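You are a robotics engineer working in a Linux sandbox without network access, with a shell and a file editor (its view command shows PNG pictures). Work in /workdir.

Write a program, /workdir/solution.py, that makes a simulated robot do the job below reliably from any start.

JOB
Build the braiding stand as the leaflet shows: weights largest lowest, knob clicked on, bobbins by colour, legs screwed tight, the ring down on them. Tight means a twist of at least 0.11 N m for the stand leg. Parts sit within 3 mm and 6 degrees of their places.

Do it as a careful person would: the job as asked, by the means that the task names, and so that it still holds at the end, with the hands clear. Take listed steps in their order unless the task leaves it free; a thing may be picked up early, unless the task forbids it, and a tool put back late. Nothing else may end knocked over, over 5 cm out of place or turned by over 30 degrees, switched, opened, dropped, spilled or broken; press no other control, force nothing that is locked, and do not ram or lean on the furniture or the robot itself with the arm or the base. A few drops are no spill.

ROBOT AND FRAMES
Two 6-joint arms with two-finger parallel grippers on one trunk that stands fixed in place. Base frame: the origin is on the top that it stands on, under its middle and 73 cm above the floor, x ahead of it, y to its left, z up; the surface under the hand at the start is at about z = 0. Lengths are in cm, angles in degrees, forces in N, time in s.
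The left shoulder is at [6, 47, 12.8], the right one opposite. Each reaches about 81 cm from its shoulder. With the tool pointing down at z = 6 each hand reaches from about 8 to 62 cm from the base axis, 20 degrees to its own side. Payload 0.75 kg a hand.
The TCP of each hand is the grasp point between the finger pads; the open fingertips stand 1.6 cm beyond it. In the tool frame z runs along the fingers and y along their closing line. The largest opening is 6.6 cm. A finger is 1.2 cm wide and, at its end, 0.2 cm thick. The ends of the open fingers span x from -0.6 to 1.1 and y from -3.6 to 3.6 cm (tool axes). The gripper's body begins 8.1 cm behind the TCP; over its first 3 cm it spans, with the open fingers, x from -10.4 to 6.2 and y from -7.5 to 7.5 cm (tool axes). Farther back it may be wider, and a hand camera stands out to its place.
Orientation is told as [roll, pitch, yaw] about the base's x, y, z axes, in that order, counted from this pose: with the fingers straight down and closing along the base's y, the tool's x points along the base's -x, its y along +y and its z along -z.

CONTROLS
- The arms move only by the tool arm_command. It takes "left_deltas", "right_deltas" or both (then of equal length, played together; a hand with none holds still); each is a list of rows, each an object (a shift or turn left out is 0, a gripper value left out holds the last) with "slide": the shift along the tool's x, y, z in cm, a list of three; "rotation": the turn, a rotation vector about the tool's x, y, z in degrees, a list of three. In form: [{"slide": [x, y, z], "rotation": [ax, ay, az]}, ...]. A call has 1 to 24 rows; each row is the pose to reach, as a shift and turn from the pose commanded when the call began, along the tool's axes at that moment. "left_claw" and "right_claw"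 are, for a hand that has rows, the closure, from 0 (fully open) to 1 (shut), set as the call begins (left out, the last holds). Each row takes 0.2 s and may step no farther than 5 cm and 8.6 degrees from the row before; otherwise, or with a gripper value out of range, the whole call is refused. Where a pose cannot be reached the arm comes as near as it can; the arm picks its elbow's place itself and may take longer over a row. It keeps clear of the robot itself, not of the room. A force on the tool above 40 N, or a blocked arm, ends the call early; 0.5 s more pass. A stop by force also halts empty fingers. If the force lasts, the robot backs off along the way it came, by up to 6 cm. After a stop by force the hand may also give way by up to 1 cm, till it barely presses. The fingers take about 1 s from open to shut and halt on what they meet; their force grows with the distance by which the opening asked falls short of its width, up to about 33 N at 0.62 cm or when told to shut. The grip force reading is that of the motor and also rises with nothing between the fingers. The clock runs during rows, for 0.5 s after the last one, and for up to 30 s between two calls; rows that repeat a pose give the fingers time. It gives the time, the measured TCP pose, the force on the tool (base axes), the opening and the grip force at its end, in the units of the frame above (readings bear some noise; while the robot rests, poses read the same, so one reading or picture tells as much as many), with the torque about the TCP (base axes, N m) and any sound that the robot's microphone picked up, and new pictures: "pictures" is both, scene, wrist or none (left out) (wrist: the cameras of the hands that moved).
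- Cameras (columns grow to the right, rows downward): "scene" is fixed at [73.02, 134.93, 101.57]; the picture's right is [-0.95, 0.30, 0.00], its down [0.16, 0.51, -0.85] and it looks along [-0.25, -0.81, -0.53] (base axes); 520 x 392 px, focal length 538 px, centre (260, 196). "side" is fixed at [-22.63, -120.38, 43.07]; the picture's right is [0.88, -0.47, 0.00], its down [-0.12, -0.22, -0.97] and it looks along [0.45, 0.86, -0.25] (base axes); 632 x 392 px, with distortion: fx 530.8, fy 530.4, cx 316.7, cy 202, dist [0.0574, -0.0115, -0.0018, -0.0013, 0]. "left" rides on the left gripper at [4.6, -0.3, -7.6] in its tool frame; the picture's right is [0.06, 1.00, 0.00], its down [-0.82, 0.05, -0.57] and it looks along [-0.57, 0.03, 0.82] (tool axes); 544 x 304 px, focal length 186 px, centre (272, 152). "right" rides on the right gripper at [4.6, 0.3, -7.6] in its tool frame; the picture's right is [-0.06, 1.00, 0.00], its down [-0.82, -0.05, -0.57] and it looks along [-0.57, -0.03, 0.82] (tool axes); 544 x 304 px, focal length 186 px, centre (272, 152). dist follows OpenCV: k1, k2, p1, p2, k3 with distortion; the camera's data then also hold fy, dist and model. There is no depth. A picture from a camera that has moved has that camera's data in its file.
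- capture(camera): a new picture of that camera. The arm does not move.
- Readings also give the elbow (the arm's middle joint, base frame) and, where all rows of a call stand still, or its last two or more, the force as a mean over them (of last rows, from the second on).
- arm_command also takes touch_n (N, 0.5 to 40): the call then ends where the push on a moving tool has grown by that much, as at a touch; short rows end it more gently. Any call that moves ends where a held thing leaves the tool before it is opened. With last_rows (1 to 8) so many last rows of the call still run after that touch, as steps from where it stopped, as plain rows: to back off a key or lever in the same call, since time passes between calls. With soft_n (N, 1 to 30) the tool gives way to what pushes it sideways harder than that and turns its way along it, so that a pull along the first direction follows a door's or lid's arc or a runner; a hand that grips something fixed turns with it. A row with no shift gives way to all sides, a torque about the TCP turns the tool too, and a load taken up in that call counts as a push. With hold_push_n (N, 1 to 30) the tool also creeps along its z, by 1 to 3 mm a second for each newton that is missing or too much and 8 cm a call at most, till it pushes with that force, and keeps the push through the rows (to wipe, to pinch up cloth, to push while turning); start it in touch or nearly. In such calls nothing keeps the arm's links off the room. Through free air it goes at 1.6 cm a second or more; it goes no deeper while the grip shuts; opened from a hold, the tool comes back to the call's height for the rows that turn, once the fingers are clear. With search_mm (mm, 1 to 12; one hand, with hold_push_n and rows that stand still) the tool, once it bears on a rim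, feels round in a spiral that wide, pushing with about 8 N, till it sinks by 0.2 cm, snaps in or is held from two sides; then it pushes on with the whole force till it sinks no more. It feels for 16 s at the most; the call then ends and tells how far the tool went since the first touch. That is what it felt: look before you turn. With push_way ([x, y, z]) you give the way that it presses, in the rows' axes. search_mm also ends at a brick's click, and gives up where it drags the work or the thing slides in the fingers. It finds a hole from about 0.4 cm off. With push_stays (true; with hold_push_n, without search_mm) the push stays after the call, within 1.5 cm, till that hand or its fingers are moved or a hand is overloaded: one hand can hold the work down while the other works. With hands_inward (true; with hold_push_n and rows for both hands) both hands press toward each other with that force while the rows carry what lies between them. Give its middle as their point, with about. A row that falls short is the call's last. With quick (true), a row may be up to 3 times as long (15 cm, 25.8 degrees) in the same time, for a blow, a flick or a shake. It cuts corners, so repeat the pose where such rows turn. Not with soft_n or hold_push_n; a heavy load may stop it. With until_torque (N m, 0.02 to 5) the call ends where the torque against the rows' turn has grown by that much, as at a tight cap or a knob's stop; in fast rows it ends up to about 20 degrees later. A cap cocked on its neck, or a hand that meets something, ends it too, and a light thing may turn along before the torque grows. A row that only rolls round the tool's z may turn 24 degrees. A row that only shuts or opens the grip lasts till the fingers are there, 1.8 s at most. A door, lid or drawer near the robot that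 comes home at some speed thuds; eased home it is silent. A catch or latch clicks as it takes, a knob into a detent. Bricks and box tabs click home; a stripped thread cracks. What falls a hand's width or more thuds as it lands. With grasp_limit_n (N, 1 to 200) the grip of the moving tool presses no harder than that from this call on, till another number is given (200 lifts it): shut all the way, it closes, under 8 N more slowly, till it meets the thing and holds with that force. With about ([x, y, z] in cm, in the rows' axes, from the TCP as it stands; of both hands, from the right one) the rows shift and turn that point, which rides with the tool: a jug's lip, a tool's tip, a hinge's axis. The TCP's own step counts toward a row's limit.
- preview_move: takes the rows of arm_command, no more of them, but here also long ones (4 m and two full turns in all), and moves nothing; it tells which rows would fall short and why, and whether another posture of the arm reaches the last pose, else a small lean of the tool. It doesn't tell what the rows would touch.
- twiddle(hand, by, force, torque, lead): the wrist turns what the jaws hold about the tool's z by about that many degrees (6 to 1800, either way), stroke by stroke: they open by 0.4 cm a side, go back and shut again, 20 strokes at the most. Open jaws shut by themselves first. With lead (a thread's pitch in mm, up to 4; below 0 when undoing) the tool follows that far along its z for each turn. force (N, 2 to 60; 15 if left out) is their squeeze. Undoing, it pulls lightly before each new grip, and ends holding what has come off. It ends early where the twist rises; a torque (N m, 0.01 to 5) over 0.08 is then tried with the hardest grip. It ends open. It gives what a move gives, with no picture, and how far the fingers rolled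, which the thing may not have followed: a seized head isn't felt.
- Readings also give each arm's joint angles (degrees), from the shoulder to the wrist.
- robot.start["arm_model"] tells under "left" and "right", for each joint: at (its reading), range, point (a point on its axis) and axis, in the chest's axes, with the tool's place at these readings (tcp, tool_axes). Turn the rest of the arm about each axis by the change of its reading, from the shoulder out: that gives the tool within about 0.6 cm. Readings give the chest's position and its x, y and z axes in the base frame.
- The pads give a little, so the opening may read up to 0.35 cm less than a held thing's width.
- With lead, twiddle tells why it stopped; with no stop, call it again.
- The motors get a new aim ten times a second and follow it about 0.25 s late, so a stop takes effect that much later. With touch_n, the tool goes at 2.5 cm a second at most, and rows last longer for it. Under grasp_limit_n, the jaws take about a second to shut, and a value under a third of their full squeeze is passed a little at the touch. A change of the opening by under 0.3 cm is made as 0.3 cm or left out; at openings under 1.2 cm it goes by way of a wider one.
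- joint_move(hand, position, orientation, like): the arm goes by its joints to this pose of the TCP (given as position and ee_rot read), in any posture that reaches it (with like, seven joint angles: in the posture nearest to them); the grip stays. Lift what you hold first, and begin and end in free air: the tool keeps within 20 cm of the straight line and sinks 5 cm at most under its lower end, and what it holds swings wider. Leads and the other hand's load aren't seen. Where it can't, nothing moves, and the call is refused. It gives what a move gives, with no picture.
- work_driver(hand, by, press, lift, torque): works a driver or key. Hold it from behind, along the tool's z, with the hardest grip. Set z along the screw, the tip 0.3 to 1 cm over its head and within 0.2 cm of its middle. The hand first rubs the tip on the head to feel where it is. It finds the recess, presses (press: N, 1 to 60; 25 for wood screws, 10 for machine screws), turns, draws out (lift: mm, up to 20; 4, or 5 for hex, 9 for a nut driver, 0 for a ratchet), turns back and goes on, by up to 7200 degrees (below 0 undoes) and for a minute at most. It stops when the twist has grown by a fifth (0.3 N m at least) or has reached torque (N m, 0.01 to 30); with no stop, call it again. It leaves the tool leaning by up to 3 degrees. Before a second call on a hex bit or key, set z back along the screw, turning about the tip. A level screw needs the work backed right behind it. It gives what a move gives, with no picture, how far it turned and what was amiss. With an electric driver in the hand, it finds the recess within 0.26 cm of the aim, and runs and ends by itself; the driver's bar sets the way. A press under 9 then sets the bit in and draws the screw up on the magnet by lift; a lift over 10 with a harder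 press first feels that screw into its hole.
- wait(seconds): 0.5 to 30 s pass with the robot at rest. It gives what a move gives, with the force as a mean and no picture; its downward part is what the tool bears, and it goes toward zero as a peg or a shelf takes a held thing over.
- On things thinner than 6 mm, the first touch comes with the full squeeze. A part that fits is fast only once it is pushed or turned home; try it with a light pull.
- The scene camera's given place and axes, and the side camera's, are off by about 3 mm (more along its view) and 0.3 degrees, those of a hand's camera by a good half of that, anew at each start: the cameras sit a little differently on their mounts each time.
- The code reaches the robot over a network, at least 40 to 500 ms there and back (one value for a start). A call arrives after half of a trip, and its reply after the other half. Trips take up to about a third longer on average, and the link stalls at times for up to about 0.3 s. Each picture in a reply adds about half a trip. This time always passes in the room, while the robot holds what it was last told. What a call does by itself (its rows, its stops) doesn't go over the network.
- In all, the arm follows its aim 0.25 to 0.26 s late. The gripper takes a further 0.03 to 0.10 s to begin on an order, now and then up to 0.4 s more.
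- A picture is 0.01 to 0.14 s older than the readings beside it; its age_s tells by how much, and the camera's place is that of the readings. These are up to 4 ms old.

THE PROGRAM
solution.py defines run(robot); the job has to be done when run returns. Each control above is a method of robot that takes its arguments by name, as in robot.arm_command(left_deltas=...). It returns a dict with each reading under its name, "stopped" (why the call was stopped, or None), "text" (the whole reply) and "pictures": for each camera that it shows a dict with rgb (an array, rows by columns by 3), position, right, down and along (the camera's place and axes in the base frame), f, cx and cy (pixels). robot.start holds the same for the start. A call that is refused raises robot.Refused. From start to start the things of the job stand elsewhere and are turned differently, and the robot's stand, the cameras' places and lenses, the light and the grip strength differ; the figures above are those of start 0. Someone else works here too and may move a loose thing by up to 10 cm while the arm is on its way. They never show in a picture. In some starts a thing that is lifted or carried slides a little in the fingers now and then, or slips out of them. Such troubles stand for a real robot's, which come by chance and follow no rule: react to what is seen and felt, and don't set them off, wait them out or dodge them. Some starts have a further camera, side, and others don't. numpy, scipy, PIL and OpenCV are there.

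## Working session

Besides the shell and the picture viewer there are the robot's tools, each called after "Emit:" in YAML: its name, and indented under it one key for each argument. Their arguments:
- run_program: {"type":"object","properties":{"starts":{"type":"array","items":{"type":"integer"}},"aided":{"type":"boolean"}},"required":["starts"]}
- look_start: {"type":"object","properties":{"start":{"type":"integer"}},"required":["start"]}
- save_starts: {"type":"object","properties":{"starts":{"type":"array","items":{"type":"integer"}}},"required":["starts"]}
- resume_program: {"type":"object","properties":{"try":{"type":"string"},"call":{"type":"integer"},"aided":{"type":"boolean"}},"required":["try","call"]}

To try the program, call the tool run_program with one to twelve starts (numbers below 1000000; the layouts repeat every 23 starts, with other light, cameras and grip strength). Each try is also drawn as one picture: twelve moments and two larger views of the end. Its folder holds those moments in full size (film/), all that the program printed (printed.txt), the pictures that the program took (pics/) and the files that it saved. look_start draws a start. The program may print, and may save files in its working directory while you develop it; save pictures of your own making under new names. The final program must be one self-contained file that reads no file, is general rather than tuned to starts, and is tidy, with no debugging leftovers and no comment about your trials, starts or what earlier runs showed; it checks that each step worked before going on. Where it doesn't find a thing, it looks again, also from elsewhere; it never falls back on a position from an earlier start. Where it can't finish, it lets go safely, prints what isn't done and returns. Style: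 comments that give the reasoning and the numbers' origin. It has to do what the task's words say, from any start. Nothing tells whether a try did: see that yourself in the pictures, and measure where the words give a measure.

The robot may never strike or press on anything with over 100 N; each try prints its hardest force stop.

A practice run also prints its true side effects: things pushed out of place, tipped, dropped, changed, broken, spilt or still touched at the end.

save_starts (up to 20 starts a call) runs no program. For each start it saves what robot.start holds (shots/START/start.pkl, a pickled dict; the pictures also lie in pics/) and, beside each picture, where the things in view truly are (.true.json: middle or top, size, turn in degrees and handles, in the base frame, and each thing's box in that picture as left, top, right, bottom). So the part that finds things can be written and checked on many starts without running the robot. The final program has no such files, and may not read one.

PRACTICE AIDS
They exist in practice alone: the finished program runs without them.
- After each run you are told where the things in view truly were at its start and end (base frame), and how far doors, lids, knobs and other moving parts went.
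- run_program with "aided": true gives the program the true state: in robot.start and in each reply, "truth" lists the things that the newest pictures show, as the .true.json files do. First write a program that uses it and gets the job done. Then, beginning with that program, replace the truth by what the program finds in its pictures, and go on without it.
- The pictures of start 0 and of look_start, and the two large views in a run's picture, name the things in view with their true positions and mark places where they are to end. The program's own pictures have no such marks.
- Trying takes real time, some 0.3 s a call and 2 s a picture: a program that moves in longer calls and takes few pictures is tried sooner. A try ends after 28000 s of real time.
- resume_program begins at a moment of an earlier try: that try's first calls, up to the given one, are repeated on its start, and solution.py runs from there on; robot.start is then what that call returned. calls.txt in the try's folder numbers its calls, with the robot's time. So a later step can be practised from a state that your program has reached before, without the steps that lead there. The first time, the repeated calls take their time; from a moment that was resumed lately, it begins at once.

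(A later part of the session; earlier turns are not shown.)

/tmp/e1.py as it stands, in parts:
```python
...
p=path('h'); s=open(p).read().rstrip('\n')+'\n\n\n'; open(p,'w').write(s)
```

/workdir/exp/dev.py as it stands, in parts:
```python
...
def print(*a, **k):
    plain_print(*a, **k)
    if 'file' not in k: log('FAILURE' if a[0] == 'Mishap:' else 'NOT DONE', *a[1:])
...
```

View /workdir/view/a.png

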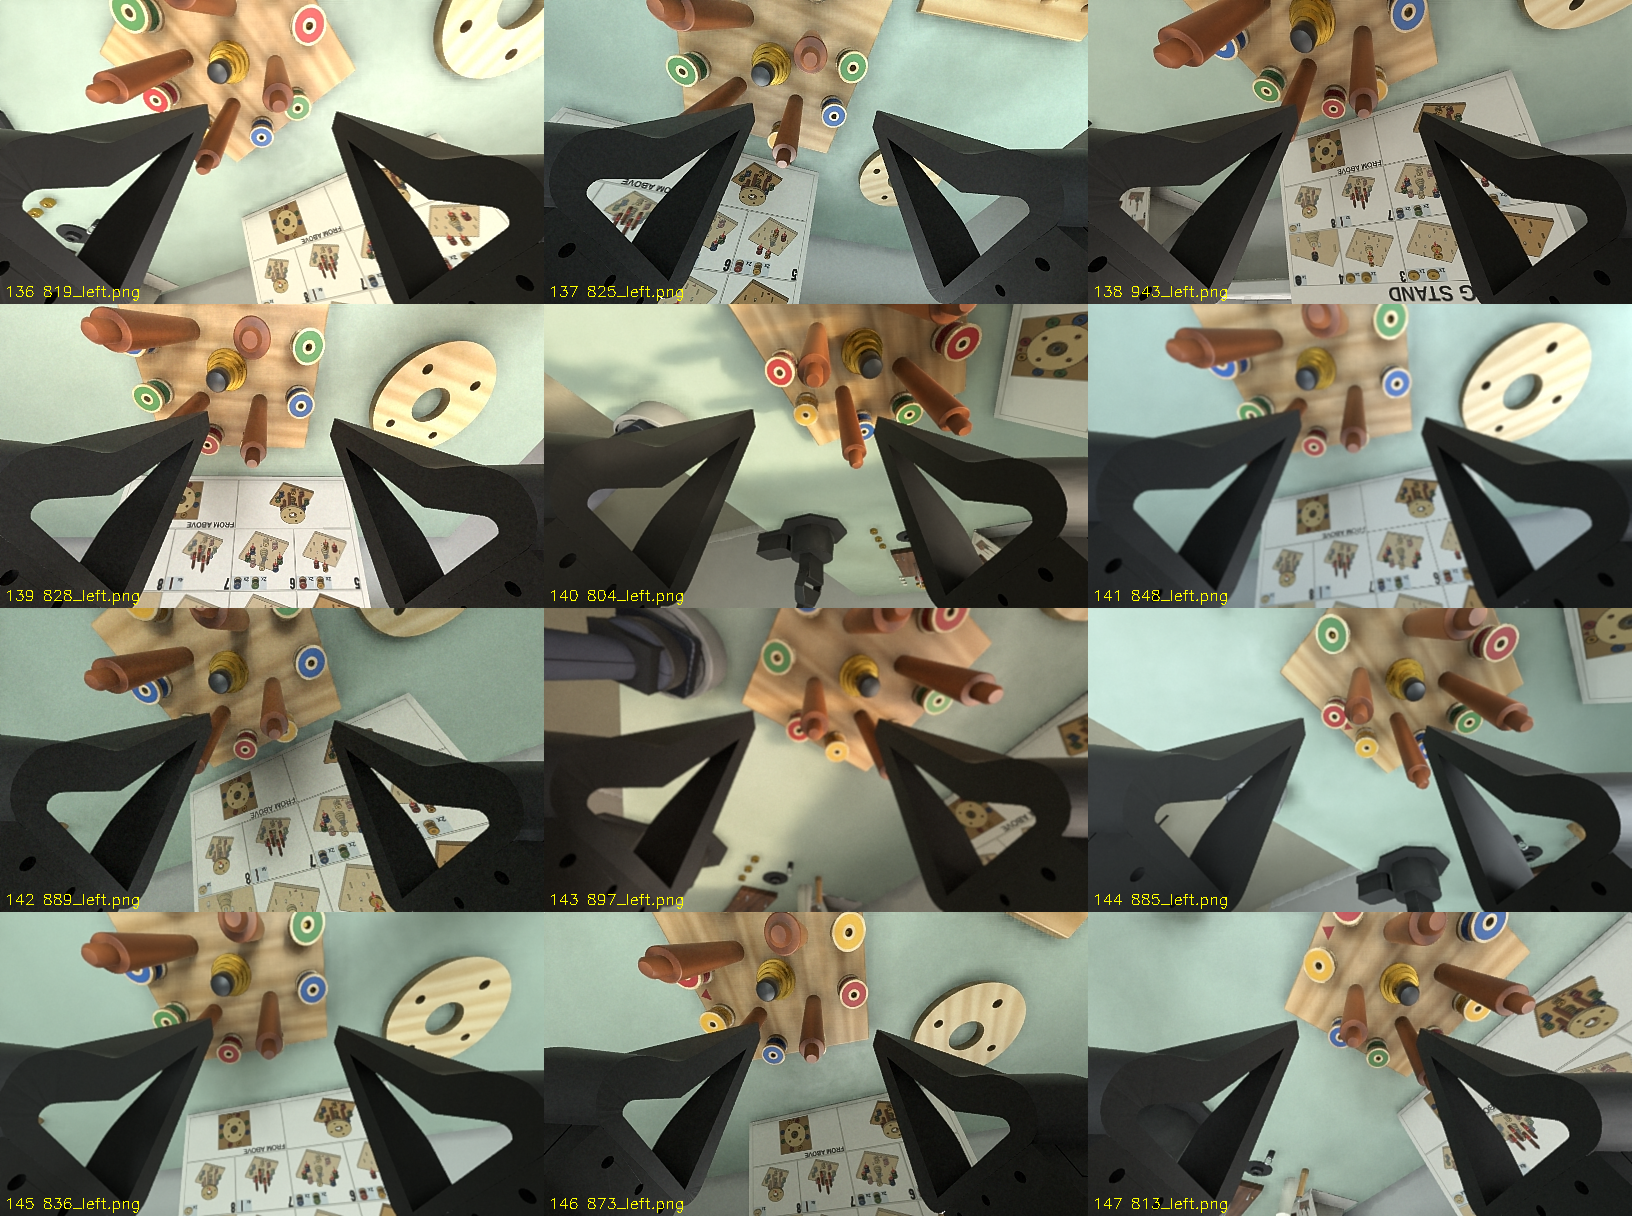

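```bash
cd /workdir; ls runs/040_start137/pics | head -40 | tr '\n' ' '; ls *.png view/ 2>/dev/null | tr '\n' ' '; python3 - <<'E'
import cv2,glob,numpy as np
fs=sorted(glob.glob('/workdir/runs/040_start137/pics/*.png'))
best=[]
for f in fs:
    im=cv2.imread(f)
    if im.shape[1]!=544: continue
    hsv=cv2.cvtColor(im,cv2.COLOR_BGR2HSV)
    g=cv2.cvtColor(im,cv2.COLOR_BGR2GRAY)
    paper=cv2.morphologyEx(np.uint8((hsv[...,1]<25)&(hsv[...,2]>120)),cv2.MORPH_CLOSE,np.ones((9,9),np.uint8))
    e=(cv2.Canny(g,60,120)>0)&(paper>0)
    best.append((e.sum(),f))
best.sort(reverse=True); print(best[:6])
cv2.imwrite('/workdir/view/a.png',np.vstack([np.hstack([cv2.imread(f) for _,f in best[i:i+2]]) for i in (0,2)]))
E
```

```text
[(np.int64(6604), '/workdir/runs/040_start137/pics/069_right.png'), (np.int64(5481), '/workdir/runs/040_start137/pics/004_left.png'), (np.int64(5316), '/workdir/runs/040_start137/pics/599_left.png'), (np.int64(4945), '/workdir/runs/040_start137/pics/512_left.png'), (np.int64(4859), '/workdir/runs/040_start137/pics/037_right.png'), (np.int64(4835), '/workdir/runs/040_start137/pics/071_right.png')]
```

View /workdir/view/a.png

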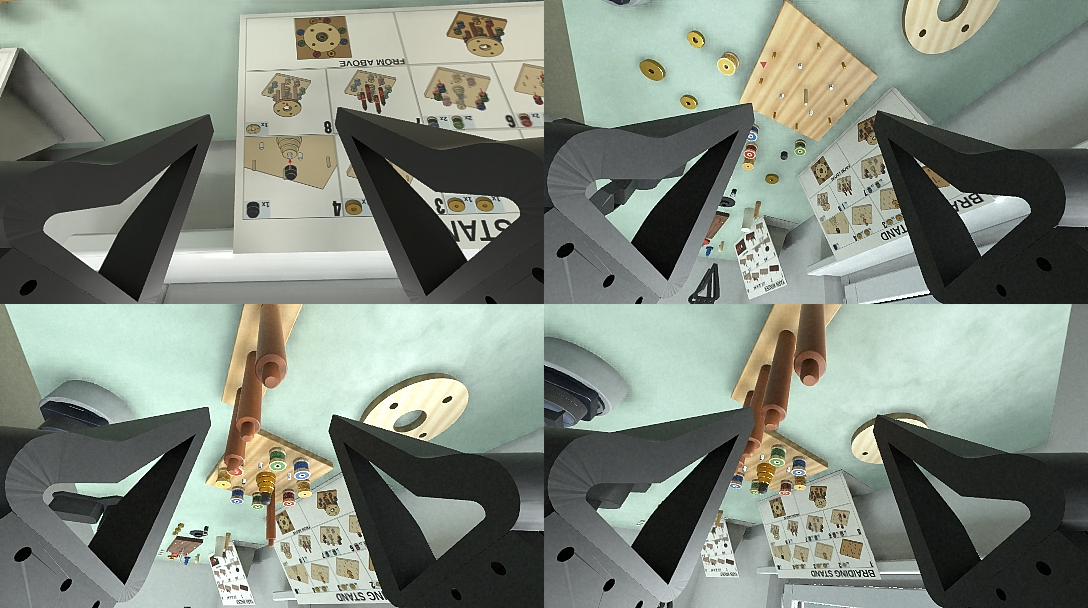

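```bash
cd /workdir; cat > tools/t77.py <<'E'
import cv2,glob,numpy as np,sys
S=cv2.SIFT_create(); bf=cv2.BFMatcher()
def feats(im,mask=None):
    g=cv2.createCLAHE(2,(4,4)).apply(cv2.resize(cv2.cvtColor(im,cv2.COLOR_BGR2GRAY),None,fx=2,fy=2,interpolation=cv2.INTER_CUBIC))
    k,d=S.detectAndCompute(g,mask); return np.float32([x.pt for x in k])/2,d
ref=cv2.imread('runs/040_start137/pics/069_right.png'); m=np.zeros((608,1088),np.uint8); m[10:215,490:]=1; m[215:430,490:660]=1
rp,rd=feats(ref,m)
quad=np.float32([[296,16],[351,16],[351,59],[294,59]]); W=190
H0=cv2.getPerspectiveTransform(np.float32([[W-10,W-10],[10,W-10],[10,10],[W-10,10]]),quad)
tiles=[]
for s in range(124,148):
    d=glob.glob('runs/0[34][05]_start%d'%s)[0]; best=(0,np.zeros((W,W,3),np.uint8))
    for f in sorted(glob.glob(d+'/pics/0[0-9][0-9]_[lr]*.png')):
        im=cv2.imread(f); p,de=feats(im)
        if de is None or len(p)<10: continue
        ms=[a for a,b in bf.knnMatch(rd,de,2) if a.distance<.8*b.distance]
        if len(ms)<12: continue
        H,inl=cv2.findHomography(rp[[a.queryIdx for a in ms]],p[[a.trainIdx for a in ms]],cv2.RANSAC,1.5)
        if H is None or inl.sum()<14: continue
        q=cv2.perspectiveTransform(quad[None],H)[0]
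        if (q<0).any() or (q>[543,303]).any(): continue
        t=cv2.warpPerspective(im,H@H0,(W,W),flags=cv2.INTER_CUBIC|cv2.WARP_INVERSE_MAP)
        r=cv2.warpPerspective(ref,H0,(W,W),flags=cv2.INTER_CUBIC|cv2.WARP_INVERSE_MAP)
        c=np.corrcoef(t.mean(2).ravel(),r.mean(2).ravel())[0,1]
        sc=(c>.75)*cv2.contourArea(q)
        if sc>best[0]: best=(sc,t)
    t=best[1].astype(np.float32); t=np.uint8(np.clip(t/np.maximum(np.percentile(t.reshape(-1,3),95,axis=0),1)*240,0,255))
    cv2.putText(t,'%d/%d'%(s,s%23),(70,100),0,.45,(0,0,255)); tiles.append(t)
cv2.imwrite('view/a.png',np.vstack([np.hstack(tiles[i:i+8]) for i in range(0,24,8)]))
E
timeout 560 python3 tools/t77.py
```

```text
numpy/lib/_function_base_impl.py:3065: RuntimeWarning: invalid value encountered in divide
  c /= stddev[:, None]
numpy/lib/_function_base_impl.py:3066: RuntimeWarning: invalid value encountered in divide
  c /= stddev[None, :]
```

View /workdir/view/a.png

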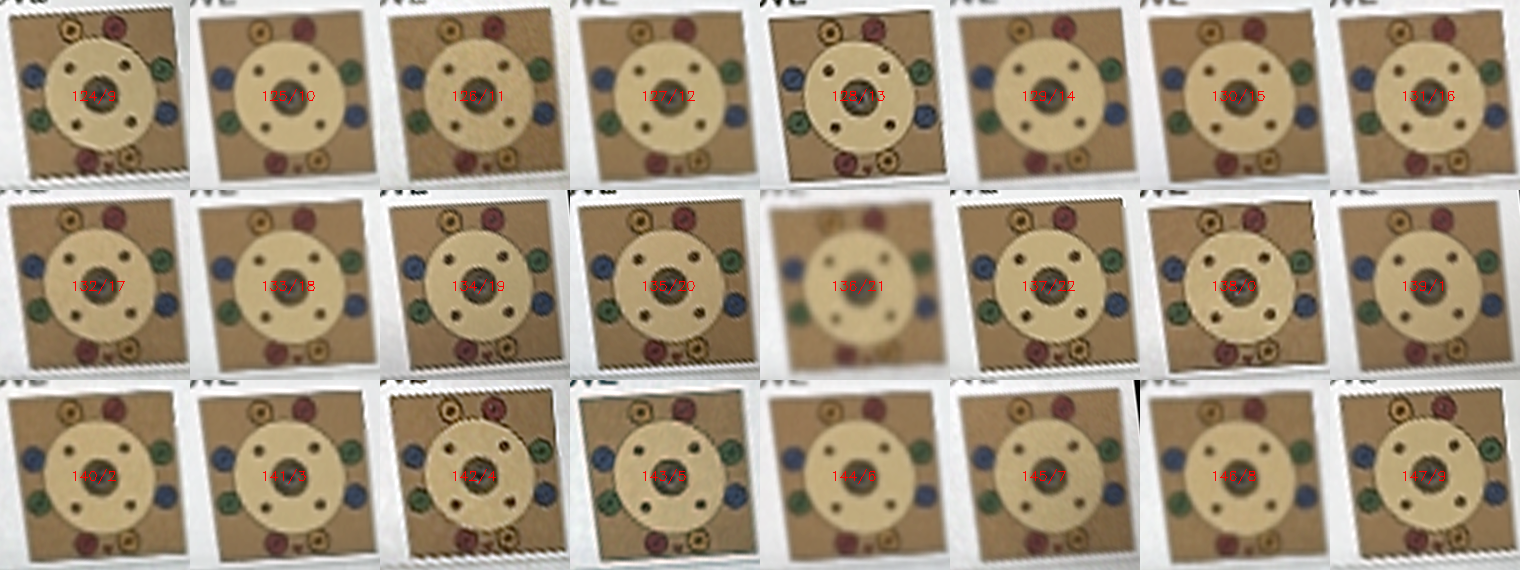

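Emit:
run_program:
  starts: [148,149,150,151,152,153,154,155,156,157,158,159]

```text
start 148: the program ran to its end; ended at 1895 s after 963 calls; force stops 0; side effects: none; picture: runs/041_start148/film.png
truly, at the start (base frame, cm): braiding stand base middle [35.7, 10.2, 4.1], turned -92.0 degrees; largest counterweight middle [41.5, -20.0, 0.6], turned -153.0 degrees; large counterweight middle [15.4, 6.2, 0.6], turned 108.0 degrees; small counterweight middle [9.9, -17.8, 0.6], turned -87.0 degrees; smallest counterweight middle [41.5, -12.2, 0.6], turned 47.0 degrees; braiding bobbin middle [33.1, -19.0, 1.8], turned 52.0 degrees; braiding bobbin middle [18.5, -32.8, 1.8], turned -23.0 degrees; braiding bobbin middle [14.6, -9.2, 1.8], turned 119.0 degrees; braiding bobbin middle [38.8, -29.7, 1.8], turned 89.0 degrees; braiding bobbin middle [46.1, -38.7, 1.8], turned -125.0 degrees; braiding bobbin middle [25.7, -20.0, 1.8], turned -75.0 degrees; braiding bobbin middle [18.5, -22.8, 1.8], turned 178.0 degrees; braiding bobbin middle [23.6, -7.7, 1.8], turned 13.0 degrees; top ring middle [37.4, 35.0, 0.8], turned -76.0 degrees; weight knob middle [49.4, -16.6, 1.1], turned -125.0 degrees; stand leg middle [9.4, 32.4, 8.7], turned -69.0 degrees
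truly, at the end (base frame, cm): braiding stand base middle [35.8, 10.3, 4.1], turned -92.0 degrees; largest counterweight middle [35.8, 10.3, 2.8], turned -96.0 degrees; large counterweight middle [35.8, 10.3, 4.0], turned 105.0 degrees; small counterweight middle [35.9, 10.3, 5.2], turned -40.0 degrees; smallest counterweight middle [35.8, 10.3, 6.4], turned 88.0 degrees; braiding bobbin middle [44.9, 6.8, 4.0], turned 94.0 degrees; braiding bobbin middle [26.8, 13.7, 4.0], turned 95.0 degrees; braiding bobbin middle [45.2, 13.0, 4.0], turned 171.0 degrees; braiding bobbin middle [26.6, 7.5, 4.0], turned 140.0 degrees; braiding bobbin middle [39.2, 19.3, 4.0], turned -146.0 degrees; braiding bobbin middle [32.4, 1.2, 4.0], turned -106.0 degrees; braiding bobbin middle [38.6, 1.0, 4.0], turned 170.0 degrees; braiding bobbin middle [33.1, 19.6, 4.0], turned 40.0 degrees; top ring middle [35.9, 10.2, 16.0], turned -93.0 degrees; weight knob middle [35.8, 10.3, 8.2], turned -84.0 degrees; stand leg middle [40.0, 14.1, 9.5], turned -36.0 degrees
Mishap: the left arm was stopped: stopped in row 6 (left hand): the held thing left the tool; the commanded pose is now the measured one

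start 149: the program ran to its end; ended at 1577 s after 851 calls; force stops 0; side effects: none; picture: runs/041_start149/film.png
truly, at the start (base frame, cm): braiding stand base middle [33.2, -0.1, 4.1], turned -3.0 degrees; largest counterweight middle [40.2, -45.9, 0.6], turned 83.0 degrees; large counterweight middle [38.6, -30.2, 0.6], turned 19.0 degrees; small counterweight middle [20.2, -17.7, 0.6], turned -89.0 degrees; smallest counterweight middle [42.8, -20.1, 0.6], turned -76.0 degrees; braiding bobbin middle [27.1, -29.3, 1.8], turned -100.0 degrees; braiding bobbin middle [20.1, -42.1, 1.8], turned -52.0 degrees; braiding bobbin middle [26.0, -19.1, 1.8], turned -142.0 degrees; braiding bobbin middle [32.5, -32.5, 1.8], turned -87.0 degrees; braiding bobbin middle [26.8, -35.7, 1.8], turned -154.0 degrees; braiding bobbin middle [8.3, -22.9, 1.8], turned -45.0 degrees; braiding bobbin middle [21.3, -25.3, 1.8], turned 87.0 degrees; braiding bobbin middle [32.6, -20.6, 1.8], turned -55.0 degrees; top ring middle [41.0, 24.0, 0.8], turned -70.0 degrees; weight knob middle [50.7, -30.2, 1.1], turned -151.0 degrees; stand leg middle [20.9, 36.0, 8.7], turned -74.0 degrees
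truly, at the end (base frame, cm): braiding stand base middle [32.8, -0.5, 4.1], turned -4.0 degrees; largest counterweight middle [32.8, -0.6, 2.8], turned 167.0 degrees; large counterweight middle [32.8, -0.5, 4.0], turned 58.0 degrees; small counterweight middle [32.8, -0.5, 5.2], turned -32.0 degrees; smallest counterweight middle [32.8, -0.5, 6.4], turned -65.0 degrees; braiding bobbin middle [36.5, 8.4, 4.0], turned -107.0 degrees; braiding bobbin middle [29.0, -9.5, 4.0], turned -87.0 degrees; braiding bobbin middle [35.2, -9.9, 4.0], turned -102.0 degrees; braiding bobbin middle [30.3, 8.9, 4.0], turned -10.0 degrees; braiding bobbin middle [41.8, -4.2, 4.0], turned -128.0 degrees; braiding bobbin middle [23.8, 3.2, 4.0], turned -79.0 degrees; braiding bobbin middle [23.4, -2.9, 4.0], turned 92.0 degrees; braiding bobbin middle [42.2, 1.9, 4.0], turned -46.0 degrees; top ring middle [32.8, -0.6, 16.0], turned 176.0 degrees; weight knob middle [32.8, -0.5, 8.2], turned -110.0 degrees; stand leg middle [36.5, -4.8, 9.5], turned -109.0 degrees

start 150: the program ran to its end; ended at 1730 s after 853 calls; force stops 0; side effects: none; picture: runs/041_start150/film.png
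truly, at the start (base frame, cm): braiding stand base middle [32.7, -0.4, 4.1], turned -88.0 degrees; largest counterweight middle [7.3, -17.1, 0.6], turned 65.0 degrees; large counterweight middle [23.5, -22.6, 0.6], turned -168.0 degrees; small counterweight middle [43.0, -43.3, 0.6], turned 73.0 degrees; smallest counterweight middle [42.4, -18.1, 0.6], turned 19.0 degrees; braiding bobbin middle [41.2, -25.0, 1.8], turned 116.0 degrees; braiding bobbin middle [22.8, -43.3, 1.8], turned 79.0 degrees; braiding bobbin middle [13.9, -5.6, 1.8], turned 53.0 degrees; braiding bobbin middle [31.4, -24.3, 1.8], turned -43.0 degrees; braiding bobbin middle [31.0, -39.4, 1.8], turned -108.0 degrees; braiding bobbin middle [25.7, -33.3, 1.8], turned -171.0 degrees; braiding bobbin middle [18.9, -37.9, 1.8], turned -1.0 degrees; braiding bobbin middle [33.6, -16.5, 1.8], turned 160.0 degrees; top ring middle [41.1, 28.0, 0.8], turned -75.0 degrees; weight knob middle [57.4, -28.0, 1.1], turned 4.0 degrees; stand leg middle [25.6, 36.7, 8.7], turned -97.0 degrees
truly, at the end (base frame, cm): braiding stand base middle [32.5, -0.9, 4.1], turned -88.0 degrees; large counterweight middle [32.5, -0.9, 4.0], turned -120.0 degrees; small counterweight middle [32.5, -0.9, 5.2], turned 135.0 degrees; smallest counterweight middle [32.5, -0.8, 6.4], turned 20.0 degrees; braiding bobbin middle [41.8, -3.6, 4.0], turned 147.0 degrees; braiding bobbin middle [23.2, 1.8, 4.0], turned 157.0 degrees; braiding bobbin middle [41.5, 2.5, 4.0], turned 55.0 degrees; braiding bobbin middle [23.4, -4.4, 4.0], turned -11.0 degrees; braiding bobbin middle [35.2, 8.5, 4.0], turned -74.0 degrees; braiding bobbin middle [29.7, -10.2, 4.0], turned 175.0 degrees; braiding bobbin middle [35.9, -9.9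, 4.0], turned 25.0 degrees; braiding bobbin middle [29.0, 8.2, 4.0], turned 177.0 degrees; top ring middle [32.5, -0.9, 16.0], turned -177.0 degrees; stand leg middle [36.6, -4.7, 9.5], turned -112.0 degrees; stand leg middle [28.6, -5.0, 9.5], turned -109.0 degrees; stand leg middle [36.3, 3.3, 9.5], turned -76.0 degrees

start 151: the program ran to its end; ended at 1449 s after 852 calls; force stops 0; side effects: none; picture: runs/041_start151/film.png
truly, at the start (base frame, cm): braiding stand base middle [35.2, 9.2, 4.1], turned -89.0 degrees; largest counterweight middle [41.7, -28.7, 0.6], turned -106.0 degrees; large counterweight middle [6.6, -23.6, 0.6], turned 114.0 degrees; small counterweight middle [49.2, -24.0, 0.6], turned -118.0 degrees; smallest counterweight middle [44.4, -9.5, 0.6], turned -161.0 degrees; braiding bobbin middle [51.6, -17.0, 1.8], turned 17.0 degrees; braiding bobbin middle [13.7, -29.6, 1.8], turned -26.0 degrees; braiding bobbin middle [11.2, 2.8, 1.8], turned -12.0 degrees; braiding bobbin middle [28.1, -27.6, 1.8], turned 82.0 degrees; braiding bobbin middle [43.2, -39.6, 1.8], turned -170.0 degrees; braiding bobbin middle [34.0, -20.0, 1.8], turned 46.0 degrees; braiding bobbin middle [12.4, -17.3, 1.8], turned -86.0 degrees; braiding bobbin middle [29.8, -10.8, 1.8], turned 29.0 degrees; top ring middle [40.4, 36.0, 0.8], turned -83.0 degrees; weight knob middle [54.5, -29.7, 1.1], turned -100.0 degrees; stand leg middle [10.7, 32.8, 8.7], turned -74.0 degrees
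truly, at the end (base frame, cm): braiding stand base middle [35.0, 9.5, 4.1], turned -90.0 degrees; largest counterweight middle [35.0, 9.5, 2.8], turned -107.0 degrees; large counterweight middle [35.0, 9.5, 4.0], turned 130.0 degrees; small counterweight middle [35.0, 9.5, 5.2], turned -103.0 degrees; smallest counterweight middle [35.0, 9.6, 6.4], turned -145.0 degrees; braiding bobbin middle [44.2, 6.4, 4.0], turned 16.0 degrees; braiding bobbin middle [25.8, 12.5, 4.0], turned 80.0 degrees; braiding bobbin middle [44.1, 12.6, 4.0], turned 93.0 degrees; braiding bobbin middle [25.8, 6.3, 4.0], turned 110.0 degrees; braiding bobbin middle [31.9, 0.3, 4.0], turned -48.0 degrees; braiding bobbin middle [38.1, 18.7, 4.0], turned 82.0 degrees; braiding bobbin middle [38.1, 0.3, 4.0], turned -98.0 degrees; braiding bobbin middle [31.8, 18.7, 4.0], turned 45.0 degrees; top ring middle [35.0, 9.4, 16.0], turned -90.0 degrees; weight knob middle [35.0, 9.5, 8.2], turned -55.0 degrees; stand leg middle [39.0, 13.5, 9.5], turned -45.0 degrees

start 152: the program ran to its end; ended at 1501 s after 833 calls; force stops 0; side effects: none; picture: runs/041_start152/film.png
truly, at the start (base frame, cm): braiding stand base middle [32.7, 10.0, 4.1], turned -88.0 degrees; largest counterweight middle [9.4, -17.1, 0.6], turned 8.0 degrees; large counterweight middle [60.2, -24.2, 0.6], turned 103.0 degrees; small counterweight middle [44.0, -10.4, 0.6], turned -32.0 degrees; smallest counterweight middle [25.2, -33.7, 0.6], turned -46.0 degrees; braiding bobbin middle [24.9, -12.1, 1.8], turned 87.0 degrees; braiding bobbin middle [18.5, -27.0, 1.8], turned 77.0 degrees; braiding bobbin middle [9.8, -1.0, 1.8], turned -117.0 degrees; braiding bobbin middle [33.4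, -14.9, 1.8], turned -71.0 degrees; braiding bobbin middle [45.1, -29.6, 1.8], turned -118.0 degrees; braiding bobbin middle [19.5, -18.8, 1.8], turned 113.0 degrees; braiding bobbin middle [32.3, -27.6, 1.8], turned -110.0 degrees; braiding bobbin middle [22.1, -6.4, 1.8], turned -125.0 degrees; top ring middle [37.4, 34.6, 0.8], turned -74.0 degrees; weight knob middle [50.5, -17.8, 1.1], turned 118.0 degrees; stand leg middle [22.2, 43.2, 8.7], turned -73.0 degrees
truly, at the end (base frame, cm): braiding stand base middle [32.6, 10.1, 4.1], turned -88.0 degrees; largest counterweight middle [32.6, 10.1, 2.8], turned 18.0 degrees; large counterweight middle [32.6, 10.1, 4.0], turned 105.0 degrees; small counterweight middle [32.6, 10.1, 5.2], turned -15.0 degrees; smallest counterweight middle [32.6, 10.1, 6.4], turned -61.0 degrees; braiding bobbin middle [41.9, 7.4, 4.0], turned 84.0 degrees; braiding bobbin middle [23.3, 12.9, 4.0], turned 139.0 degrees; braiding bobbin middle [41.7, 13.5, 4.0], turned 5.0 degrees; braiding bobbin middle [23.5, 6.7, 4.0], turned -35.0 degrees; braiding bobbin middle [29.8, 0.8, 4.0], turned -124.0 degrees; braiding bobbin middle [35.4, 19.4, 4.0], turned -170.0 degrees; braiding bobbin middle [36.0, 1.0, 4.0], turned -61.0 degrees; braiding bobbin middle [29.2, 19.2, 4.0], turned -94.0 degrees; top ring middle [32.6, 10.1, 16.0], turned -87.0 degrees; weight knob middle [32.6, 10.1, 8.2], turned 151.0 degrees; stand leg middle [28.5, 14.0, 9.5], turned -101.0 degrees

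start 153: the program ran to its end; ended at 1554 s after 856 calls; force stops 0; side effects: none; picture: runs/041_start153/film.png
truly, at the start (base frame, cm): braiding stand base middle [34.4, -1.4, 4.1], turned -90.0 degrees; largest counterweight middle [6.5, -21.5, 0.6], turned -148.0 degrees; large counterweight middle [42.1, -20.4, 0.6], turned -100.0 degrees; small counterweight middle [50.4, -30.9, 0.6], turned 35.0 degrees; smallest counterweight middle [22.9, -48.4, 0.6], turned 41.0 degrees; braiding bobbin middle [29.0, -25.0, 1.8], turned 113.0 degrees; braiding bobbin middle [19.5, -35.7, 1.8], turned -86.0 degrees; braiding bobbin middle [13.6, -9.5, 1.8], turned -110.0 degrees; braiding bobbin middle [37.9, -28.3, 1.8], turned -85.0 degrees; braiding bobbin middle [32.2, -38.9, 1.8], turned -91.0 degrees; braiding bobbin middle [17.3, -22.7, 1.8], turned 178.0 degrees; braiding bobbin middle [26.2, -32.9, 1.8], turned -126.0 degrees; braiding bobbin middle [30.5, -18.5, 1.8], turned -117.0 degrees; top ring middle [40.8, 27.6, 0.8], turned 1.0 degrees; weight knob middle [41.5, -36.8, 1.1], turned -78.0 degrees; stand leg middle [12.7, 29.7, 8.7], turned -93.0 degrees
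truly, at the end (base frame, cm): braiding stand base middle [33.8, -1.9, 4.1], turned -90.0 degrees; largest counterweight middle [33.8, -2.0, 2.8], turned -148.0 degrees; large counterweight middle [33.8, -1.9, 4.0], turned -56.0 degrees; small counterweight middle [33.7, -1.9, 5.2], turned 80.0 degrees; smallest counterweight middle [33.8, -1.9, 6.4], turned 128.0 degrees; braiding bobbin middle [24.6, 1.1, 4.0], turned 127.0 degrees; braiding bobbin middle [42.9, -5.0, 4.0], turned -25.0 degrees; braiding bobbin middle [43.0, 1.3, 4.0], turned -67.0 degrees; braiding bobbin middle [24.6, -5.1, 4.0], turned -37.0 degrees; braiding bobbin middle [36.8, 7.3, 4.0], turned -37.0 degrees; braiding bobbin middle [30.6, -11.1, 4.0], turned 131.0 degrees; braiding bobbin middle [36.8, -11.1, 4.0], turned -113.0 degrees; braiding bobbin middle [30.7, 7.3, 4.0], turned -103.0 degrees; top ring middle [33.7, -1.9, 16.0], turned -90.0 degrees; weight knob middle [33.8, -1.9, 8.2], turned -33.0 degrees; stand leg middle [37.8, -5.9, 9.5], turned -68.0 degrees
Mishap: the right arm was stopped: stopped in row 5 (right hand): the held thing left the tool; the commanded pose is now the measured one

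start 154: the program ran to its end; ended at 1615 s after 832 calls; force stops 0; side effects: none; picture: runs/041_start154/film.png
truly, at the start (base frame, cm): braiding stand base middle [29.0, -1.4, 4.1], turned 85.0 degrees; largest counterweight middle [42.7, -32.3, 0.6], turned -86.0 degrees; large counterweight middle [19.9, -46.9, 0.6], turned 70.0 degrees; small counterweight middle [43.2, -18.8, 0.6], turned -121.0 degrees; smallest counterweight middle [41.4, -46.2, 0.6], turned 90.0 degrees; braiding bobbin middle [31.9, -24.5, 1.8], turned -83.0 degrees; braiding bobbin middle [27.0, -42.4, 1.8], turned 95.0 degrees; braiding bobbin middle [21.1, -20.2, 1.8], turned -88.0 degrees; braiding bobbin middle [32.4, -34.4, 1.8], turned -124.0 degrees; braiding bobbin middle [35.4, -46.7, 1.8], turned -124.0 degrees; braiding bobbin middle [3.8, -17.0, 1.8], turned 101.0 degrees; braiding bobbin middle [19.4, -32.8, 1.8], turned -97.0 degrees; braiding bobbin middle [32.3, -18.2, 1.8], turned -89.0 degrees; top ring middle [41.1, 26.4, 0.8], turned -88.0 degrees; weight knob middle [36.3, -40.5, 1.1], turned -92.0 degrees; stand leg middle [23.0, 37.8, 8.7], turned -99.0 degrees
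truly, at the end (base frame, cm): braiding stand base middle [28.3, -2.3, 4.1], turned 88.0 degrees; largest counterweight middle [28.3, -2.3, 2.8], turned -15.0 degrees; large counterweight middle [28.3, -2.3, 4.0], turned 143.0 degrees; small counterweight middle [28.3, -2.3, 5.2], turned -95.0 degrees; smallest counterweight middle [28.3, -2.2, 6.4], turned 147.0 degrees; braiding bobbin middle [19.3, 1.2, 4.0], turned -88.0 degrees; braiding bobbin middle [37.3, -5.7, 4.0], turned 124.0 degrees; braiding bobbin middle [37.6, 0.5, 4.0], turned -99.0 degrees; braiding bobbin middle [19.0, -5.0, 4.0], turned -86.0 degrees; braiding bobbin middle [31.8, 6.7, 4.0], turned -35.0 degrees; braiding bobbin middle [24.8, -11.3, 4.0], turned 52.0 degrees; braiding bobbin middle [31.0, -11.7, 4.0], turned -54.0 degrees; braiding bobbin middle [25.6, 7.0, 4.0], turned -84.0 degrees; top ring middle [28.4, -2.3, 16.0], turned 177.0 degrees; weight knob middle [28.3, -2.3, 8.2], turned -124.0 degrees; stand leg middle [32.1, -6.5, 9.5], turned -102.0 degrees

start 155: the program ran to its end; ended at 1502 s after 877 calls; force stops 0; side effects: none; picture: runs/041_start155/film.png
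truly, at the start (base frame, cm): braiding stand base middle [26.4, 5.1, 4.1], turned -84.0 degrees; largest counterweight middle [8.9, -26.1, 0.6], turned 110.0 degrees; large counterweight middle [59.7, -25.0, 0.6], turned 150.0 degrees; small counterweight middle [41.1, -23.9, 0.6], turned 81.0 degrees; smallest counterweight middle [8.6, -9.3, 0.6], turned 102.0 degrees; braiding bobbin middle [35.1, -21.0, 1.8], turned -95.0 degrees; braiding bobbin middle [19.5, -36.3, 1.8], turned 148.0 degrees; braiding bobbin middle [17.5, -14.4, 1.8], turned 149.0 degrees; braiding bobbin middle [46.2, -17.7, 1.8], turned 137.0 degrees; braiding bobbin middle [46.8, -43.1, 1.8], turned -30.0 degrees; braiding bobbin middle [28.2, -16.9, 1.8], turned -118.0 degrees; braiding bobbin middle [35.1, -30.3, 1.8], turned -147.0 degrees; braiding bobbin middle [38.7, -11.9, 1.8], turned -78.0 degrees; top ring middle [40.4, 32.0, 0.8], turned -99.0 degrees; weight knob middle [50.2, -31.7, 1.1], turned 179.0 degrees; stand leg middle [25.9, 40.8, 8.7], turned -92.0 degrees
truly, at the end (base frame, cm): braiding stand base middle [26.5, 5.0, 4.1], turned -82.0 degrees; largest counterweight middle [26.5, 5.0, 2.8], turned 116.0 degrees; large counterweight middle [26.5, 5.0, 4.0], turned -157.0 degrees; small counterweight middle [26.5, 5.0, 5.2], turned 178.0 degrees; smallest counterweight middle [26.5, 5.0, 6.4], turned 105.0 degrees; braiding bobbin middle [36.0, 3.3, 4.0], turned -72.0 degrees; braiding bobbin middle [16.9, 6.7, 4.0], turned -179.0 degrees; braiding bobbin middle [35.1, 9.4, 4.0], turned 172.0 degrees; braiding bobbin middle [17.9, 0.6, 4.0], turned 150.0 degrees; braiding bobbin middle [24.8, -4.6, 4.0], turned -27.0 degrees; braiding bobbin middle [28.2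, 14.6, 4.0], turned -107.0 degrees; braiding bobbin middle [30.8, -3.7, 4.0], turned -110.0 degrees; braiding bobbin middle [22.1, 13.6, 4.0], turned -29.0 degrees; top ring middle [26.5, 4.9, 16.0], turned -172.0 degrees; weight knob middle [26.5, 5.0, 8.2], turned -128.0 degrees; stand leg middle [21.9, 8.3, 9.5], turned -159.0 degrees

start 156: the program ran to its end; ended at 1818 s after 984 calls; force stops 0; side effects: none; picture: runs/041_start156/film.png
truly, at the start (base frame, cm): braiding stand base middle [27.8, -1.8, 4.1], turned 89.0 degrees; largest counterweight middle [46.2, -48.2, 0.6], turned -165.0 degrees; large counterweight middle [53.6, -33.1, 0.6], turned 147.0 degrees; small counterweight middle [15.6, -34.1, 0.6], turned 124.0 degrees; smallest counterweight middle [47.4, -24.5, 0.6], turned 44.0 degrees; braiding bobbin middle [42.2, -18.9, 1.8], turned -103.0 degrees; braiding bobbin middle [19.0, -41.2, 1.8], turned -87.0 degrees; braiding bobbin middle [17.5, -19.0, 1.8], turned 112.0 degrees; braiding bobbin middle [37.3, -34.3, 1.8], turned 117.0 degrees; braiding bobbin middle [26.2, -43.3, 1.8], turned -18.0 degrees; braiding bobbin middle [26.7, -20.7, 1.8], turned 11.0 degrees; braiding bobbin middle [29.4, -32.7, 1.8], turned 4.0 degrees; braiding bobbin middle [45.6, -8.1, 1.8], turned 167.0 degrees; top ring middle [36.7, 23.9, 0.8], turned -64.0 degrees; weight knob middle [60.5, -27.0, 1.1], turned 160.0 degrees; stand leg middle [15.9, 33.8, 8.7], turned -80.0 degrees
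truly, at the end (base frame, cm): braiding stand base middle [27.4, -1.9, 4.1], turned 91.0 degrees; largest counterweight middle [27.5, -1.9, 2.8], turned -134.0 degrees; large counterweight middle [27.4, -1.9, 4.0], turned -150.0 degrees; small counterweight middle [27.5, -1.9, 5.2], turned 109.0 degrees; smallest counterweight middle [27.4, -1.9, 6.4], turned 121.0 degrees; braiding bobbin middle [36.6, -4.8, 4.0], turned -94.0 degrees; braiding bobbin middle [18.2, 0.9, 4.0], turned 21.0 degrees; braiding bobbin middle [36.5, 1.4, 4.0], turned 97.0 degrees; braiding bobbin middle [18.3, -5.2, 4.0], turned 163.0 degrees; braiding bobbin middle [24.5, -11.2, 4.0], turned -17.0 degrees; braiding bobbin middle [30.3, 7.3, 4.0], turned 42.0 degrees; braiding bobbin middle [24.1, 7.2, 4.0], turned 55.0 degrees; braiding bobbin middle [30.7, -11.0, 4.0], turned 174.0 degrees; top ring middle [27.5, -1.9, 16.0], turned -179.0 degrees; weight knob middle [27.4, -1.9, 8.2], turned -79.0 degrees; stand leg middle [31.5, -5.8, 9.5], turned -65.0 degrees
Mishap: the right arm fell short of a pose
Mishap: the base is not where it was
Mishap: the base is not where it was
Mishap: the base is not where it was

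start 157: the program ran to its end; ended at 1583 s after 854 calls; force stops 0; side effects: none; picture: runs/041_start157/film.png
truly, at the start (base frame, cm): braiding stand base middle [36.9, -0.7, 4.1], turned -84.0 degrees; largest counterweight middle [48.3, -43.9, 0.6], turned 176.0 degrees; large counterweight middle [11.7, -2.5, 0.6], turned 30.0 degrees; small counterweight middle [47.9, -23.9, 0.6], turned 167.0 degrees; smallest counterweight middle [40.1, -44.6, 0.6], turned 72.0 degrees; braiding bobbin middle [38.8, -25.6, 1.8], turned -100.0 degrees; braiding bobbin middle [23.2, -37.8, 1.8], turned 55.0 degrees; braiding bobbin middle [14.9, -10.6, 1.8], turned -137.0 degrees; braiding bobbin middle [21.7, -24.3, 1.8], turned 2.0 degrees; braiding bobbin middle [37.1, -35.2, 1.8], turned 114.0 degrees; braiding bobbin middle [12.3, -26.1, 1.8], turned 174.0 degrees; braiding bobbin middle [30.8, -35.4, 1.8], turned -76.0 degrees; braiding bobbin middle [30.9, -20.0, 1.8], turned -85.0 degrees; top ring middle [40.1, 31.3, 0.8], turned 107.0 degrees; weight knob middle [56.4, -30.9, 1.1], turned 13.0 degrees; stand leg middle [24.4, 33.5, 8.7], turned -109.0 degrees
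truly, at the end (base frame, cm): braiding stand base middle [36.7, -1.2, 4.1], turned -84.0 degrees; largest counterweight middle [36.6, -1.3, 2.8], turned -89.0 degrees; large counterweight middle [36.6, -1.3, 4.0], turned -40.0 degrees; small counterweight middle [36.6, -1.2, 5.2], turned 157.0 degrees; smallest counterweight middle [36.6, -1.2, 6.4], turned 123.0 degrees; braiding bobbin middle [46.1, -3.4, 4.0], turned -77.0 degrees; braiding bobbin middle [27.2, 0.9, 4.0], turned 90.0 degrees; braiding bobbin middle [45.4, 2.8, 4.0], turned -122.0 degrees; braiding bobbin middle [27.8, -5.2, 4.0], turned -17.0 degrees; braiding bobbin middle [34.5, -10.7, 4.0], turned 133.0 degrees; braiding bobbin middle [38.8, 8.2, 4.0], turned 165.0 degrees; braiding bobbin middle [40.7, -10.0, 4.0], turned -63.0 degrees; braiding bobbin middle [32.6, 7.6, 4.0], turned -63.0 degrees; top ring middle [36.7, -1.3, 16.0], turned 6.0 degrees; weight knob middle [36.7, -1.2, 8.2], turned 124.0 degrees; stand leg middle [41.0, -4.8, 9.5], turned 174.0 degrees

start 158: the program ran to its end; ended at 1654 s after 840 calls; force stops 0; side effects: none; picture: runs/041_start158/film.png
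truly, at the start (base frame, cm): braiding stand base middle [33.4, -2.1, 4.1], turned -93.0 degrees; largest counterweight middle [45.3, -25.5, 0.6], turned -155.0 degrees; large counterweight middle [40.6, -43.9, 0.6], turned 169.0 degrees; small counterweight middle [59.7, -38.5, 0.6], turned 4.0 degrees; smallest counterweight middle [26.4, -36.7, 0.6], turned 99.0 degrees; braiding bobbin middle [41.1, -18.2, 1.8], turned -75.0 degrees; braiding bobbin middle [20.3, -45.0, 1.8], turned 109.0 degrees; braiding bobbin middle [17.1, -10.0, 1.8], turned -91.0 degrees; braiding bobbin middle [30.5, -26.4, 1.8], turned 122.0 degrees; braiding bobbin middle [37.0, -37.7, 1.8], turned -19.0 degrees; braiding bobbin middle [13.8, -23.9, 1.8], turned 178.0 degrees; braiding bobbin middle [5.5, -28.1, 1.8], turned -29.0 degrees; braiding bobbin middle [35.1, -18.9, 1.8], turned -14.0 degrees; top ring middle [37.0, 25.7, 0.8], turned -41.0 degrees; weight knob middle [43.4, -38.1, 1.1], turned -87.0 degrees; stand leg middle [11.1, 32.4, 8.7], turned -69.0 degrees
truly, at the end (base frame, cm): braiding stand base middle [33.2, -2.7, 4.1], turned -93.0 degrees; largest counterweight middle [33.2, -2.7, 2.8], turned -52.0 degrees; large counterweight middle [33.2, -2.7, 4.0], turned -89.0 degrees; small counterweight middle [33.2, -2.7, 5.2], turned -89.0 degrees; smallest counterweight middle [33.2, -2.7, 6.4], turned 138.0 degrees; braiding bobbin middle [24.2, 0.9, 4.0], turned -78.0 degrees; braiding bobbin middle [42.3, -6.3, 4.0], turned 33.0 degrees; braiding bobbin middle [42.6, -0.1, 4.0], turned -94.0 degrees; braiding bobbin middle [23.9, -5.3, 4.0], turned 170.0 degrees; braiding bobbin middle [29.6, -11.7, 4.0], turned -11.0 degrees; braiding bobbin middle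 [36.8, 6.3, 4.0], turned 158.0 degrees; braiding bobbin middle [35.8, -12.0, 4.0], turned -70.0 degrees; braiding bobbin middle [30.7, 6.7, 4.0], turned -12.0 degrees; top ring middle [33.3, -2.8, 16.0], turned -3.0 degrees; weight knob middle [33.2, -2.7, 8.2], turned -45.0 degrees; stand leg middle [29.0, -6.5, 9.5], turned -24.0 degrees
Mishap: the right arm fell short of a pose
Mishap: the right arm fell short of a pose

start 159: the program ran to its end; ended at 1474 s after 840 calls; force stops 0; side effects: none; picture: runs/041_start159/film.png
truly, at the start (base frame, cm): braiding stand base middle [24.4, -1.3, 4.1], turned 7.0 degrees; largest counterweight middle [28.1, -45.6, 0.6], turned 88.0 degrees; large counterweight middle [39.4, -46.4, 0.6], turned 158.0 degrees; small counterweight middle [54.0, -39.7, 0.6], turned -139.0 degrees; smallest counterweight middle [46.5, -12.5, 0.6], turned -87.0 degrees; braiding bobbin middle [35.6, -18.6, 1.8], turned -173.0 degrees; braiding bobbin middle [24.8, -37.6, 1.8], turned 20.0 degrees; braiding bobbin middle [14.5, -19.1, 1.8], turned 32.0 degrees; braiding bobbin middle [45.4, -21.2, 1.8], turned -89.0 degrees; braiding bobbin middle [36.2, -31.5, 1.8], turned -109.0 degrees; braiding bobbin middle [29.1, -26.9, 1.8], turned 106.0 degrees; braiding bobbin middle [7.4, -29.7, 1.8], turned 23.0 degrees; braiding bobbin middle [28.4, -20.4, 1.8], turned -94.0 degrees; top ring middle [37.6, 29.5, 0.8], turned -55.0 degrees; weight knob middle [48.2, -34.3, 1.1], turned -102.0 degrees; stand leg middle [7.7, 30.7, 8.7], turned -51.0 degrees
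truly, at the end (base frame, cm): braiding stand base middle [24.0, -1.8, 4.1], turned 10.0 degrees; largest counterweight middle [24.0, -1.7, 2.8], turned 156.0 degrees; large counterweight middle [24.0, -1.7, 4.0], turned -114.0 degrees; small counterweight middle [24.0, -1.7, 5.2], turned -70.0 degrees; smallest counterweight middle [24.0, -1.8, 6.4], turned -77.0 degrees; braiding bobbin middle [25.6, 7.8, 4.0], turned -177.0 degrees; braiding bobbin middle [22.5, -11.4, 4.0], turned 18.0 degrees; braiding bobbin middle [28.5, -10.3, 4.0], turned 11.0 degrees; braiding bobbin middle [19.4, 6.8, 4.0], turned -43.0 degrees; braiding bobbin middle [33.6, -3.3, 4.0], turned -70.0 degrees; braiding bobbin middle [14.4, -0.3, 4.0], turned 138.0 degrees; braiding bobbin middle [15.5, -6.4, 4.0], turned 17.0 degrees; braiding bobbin middle [32.6, 2.9, 4.0], turned -88.0 degrees; top ring middle [24.0, -1.8, 16.0], turned -81.0 degrees; weight knob middle [24.0, -1.8, 8.2], turned -18.0 degrees; stand leg middle [28.6, -5.0, 9.5], turned -42.0 degrees
```

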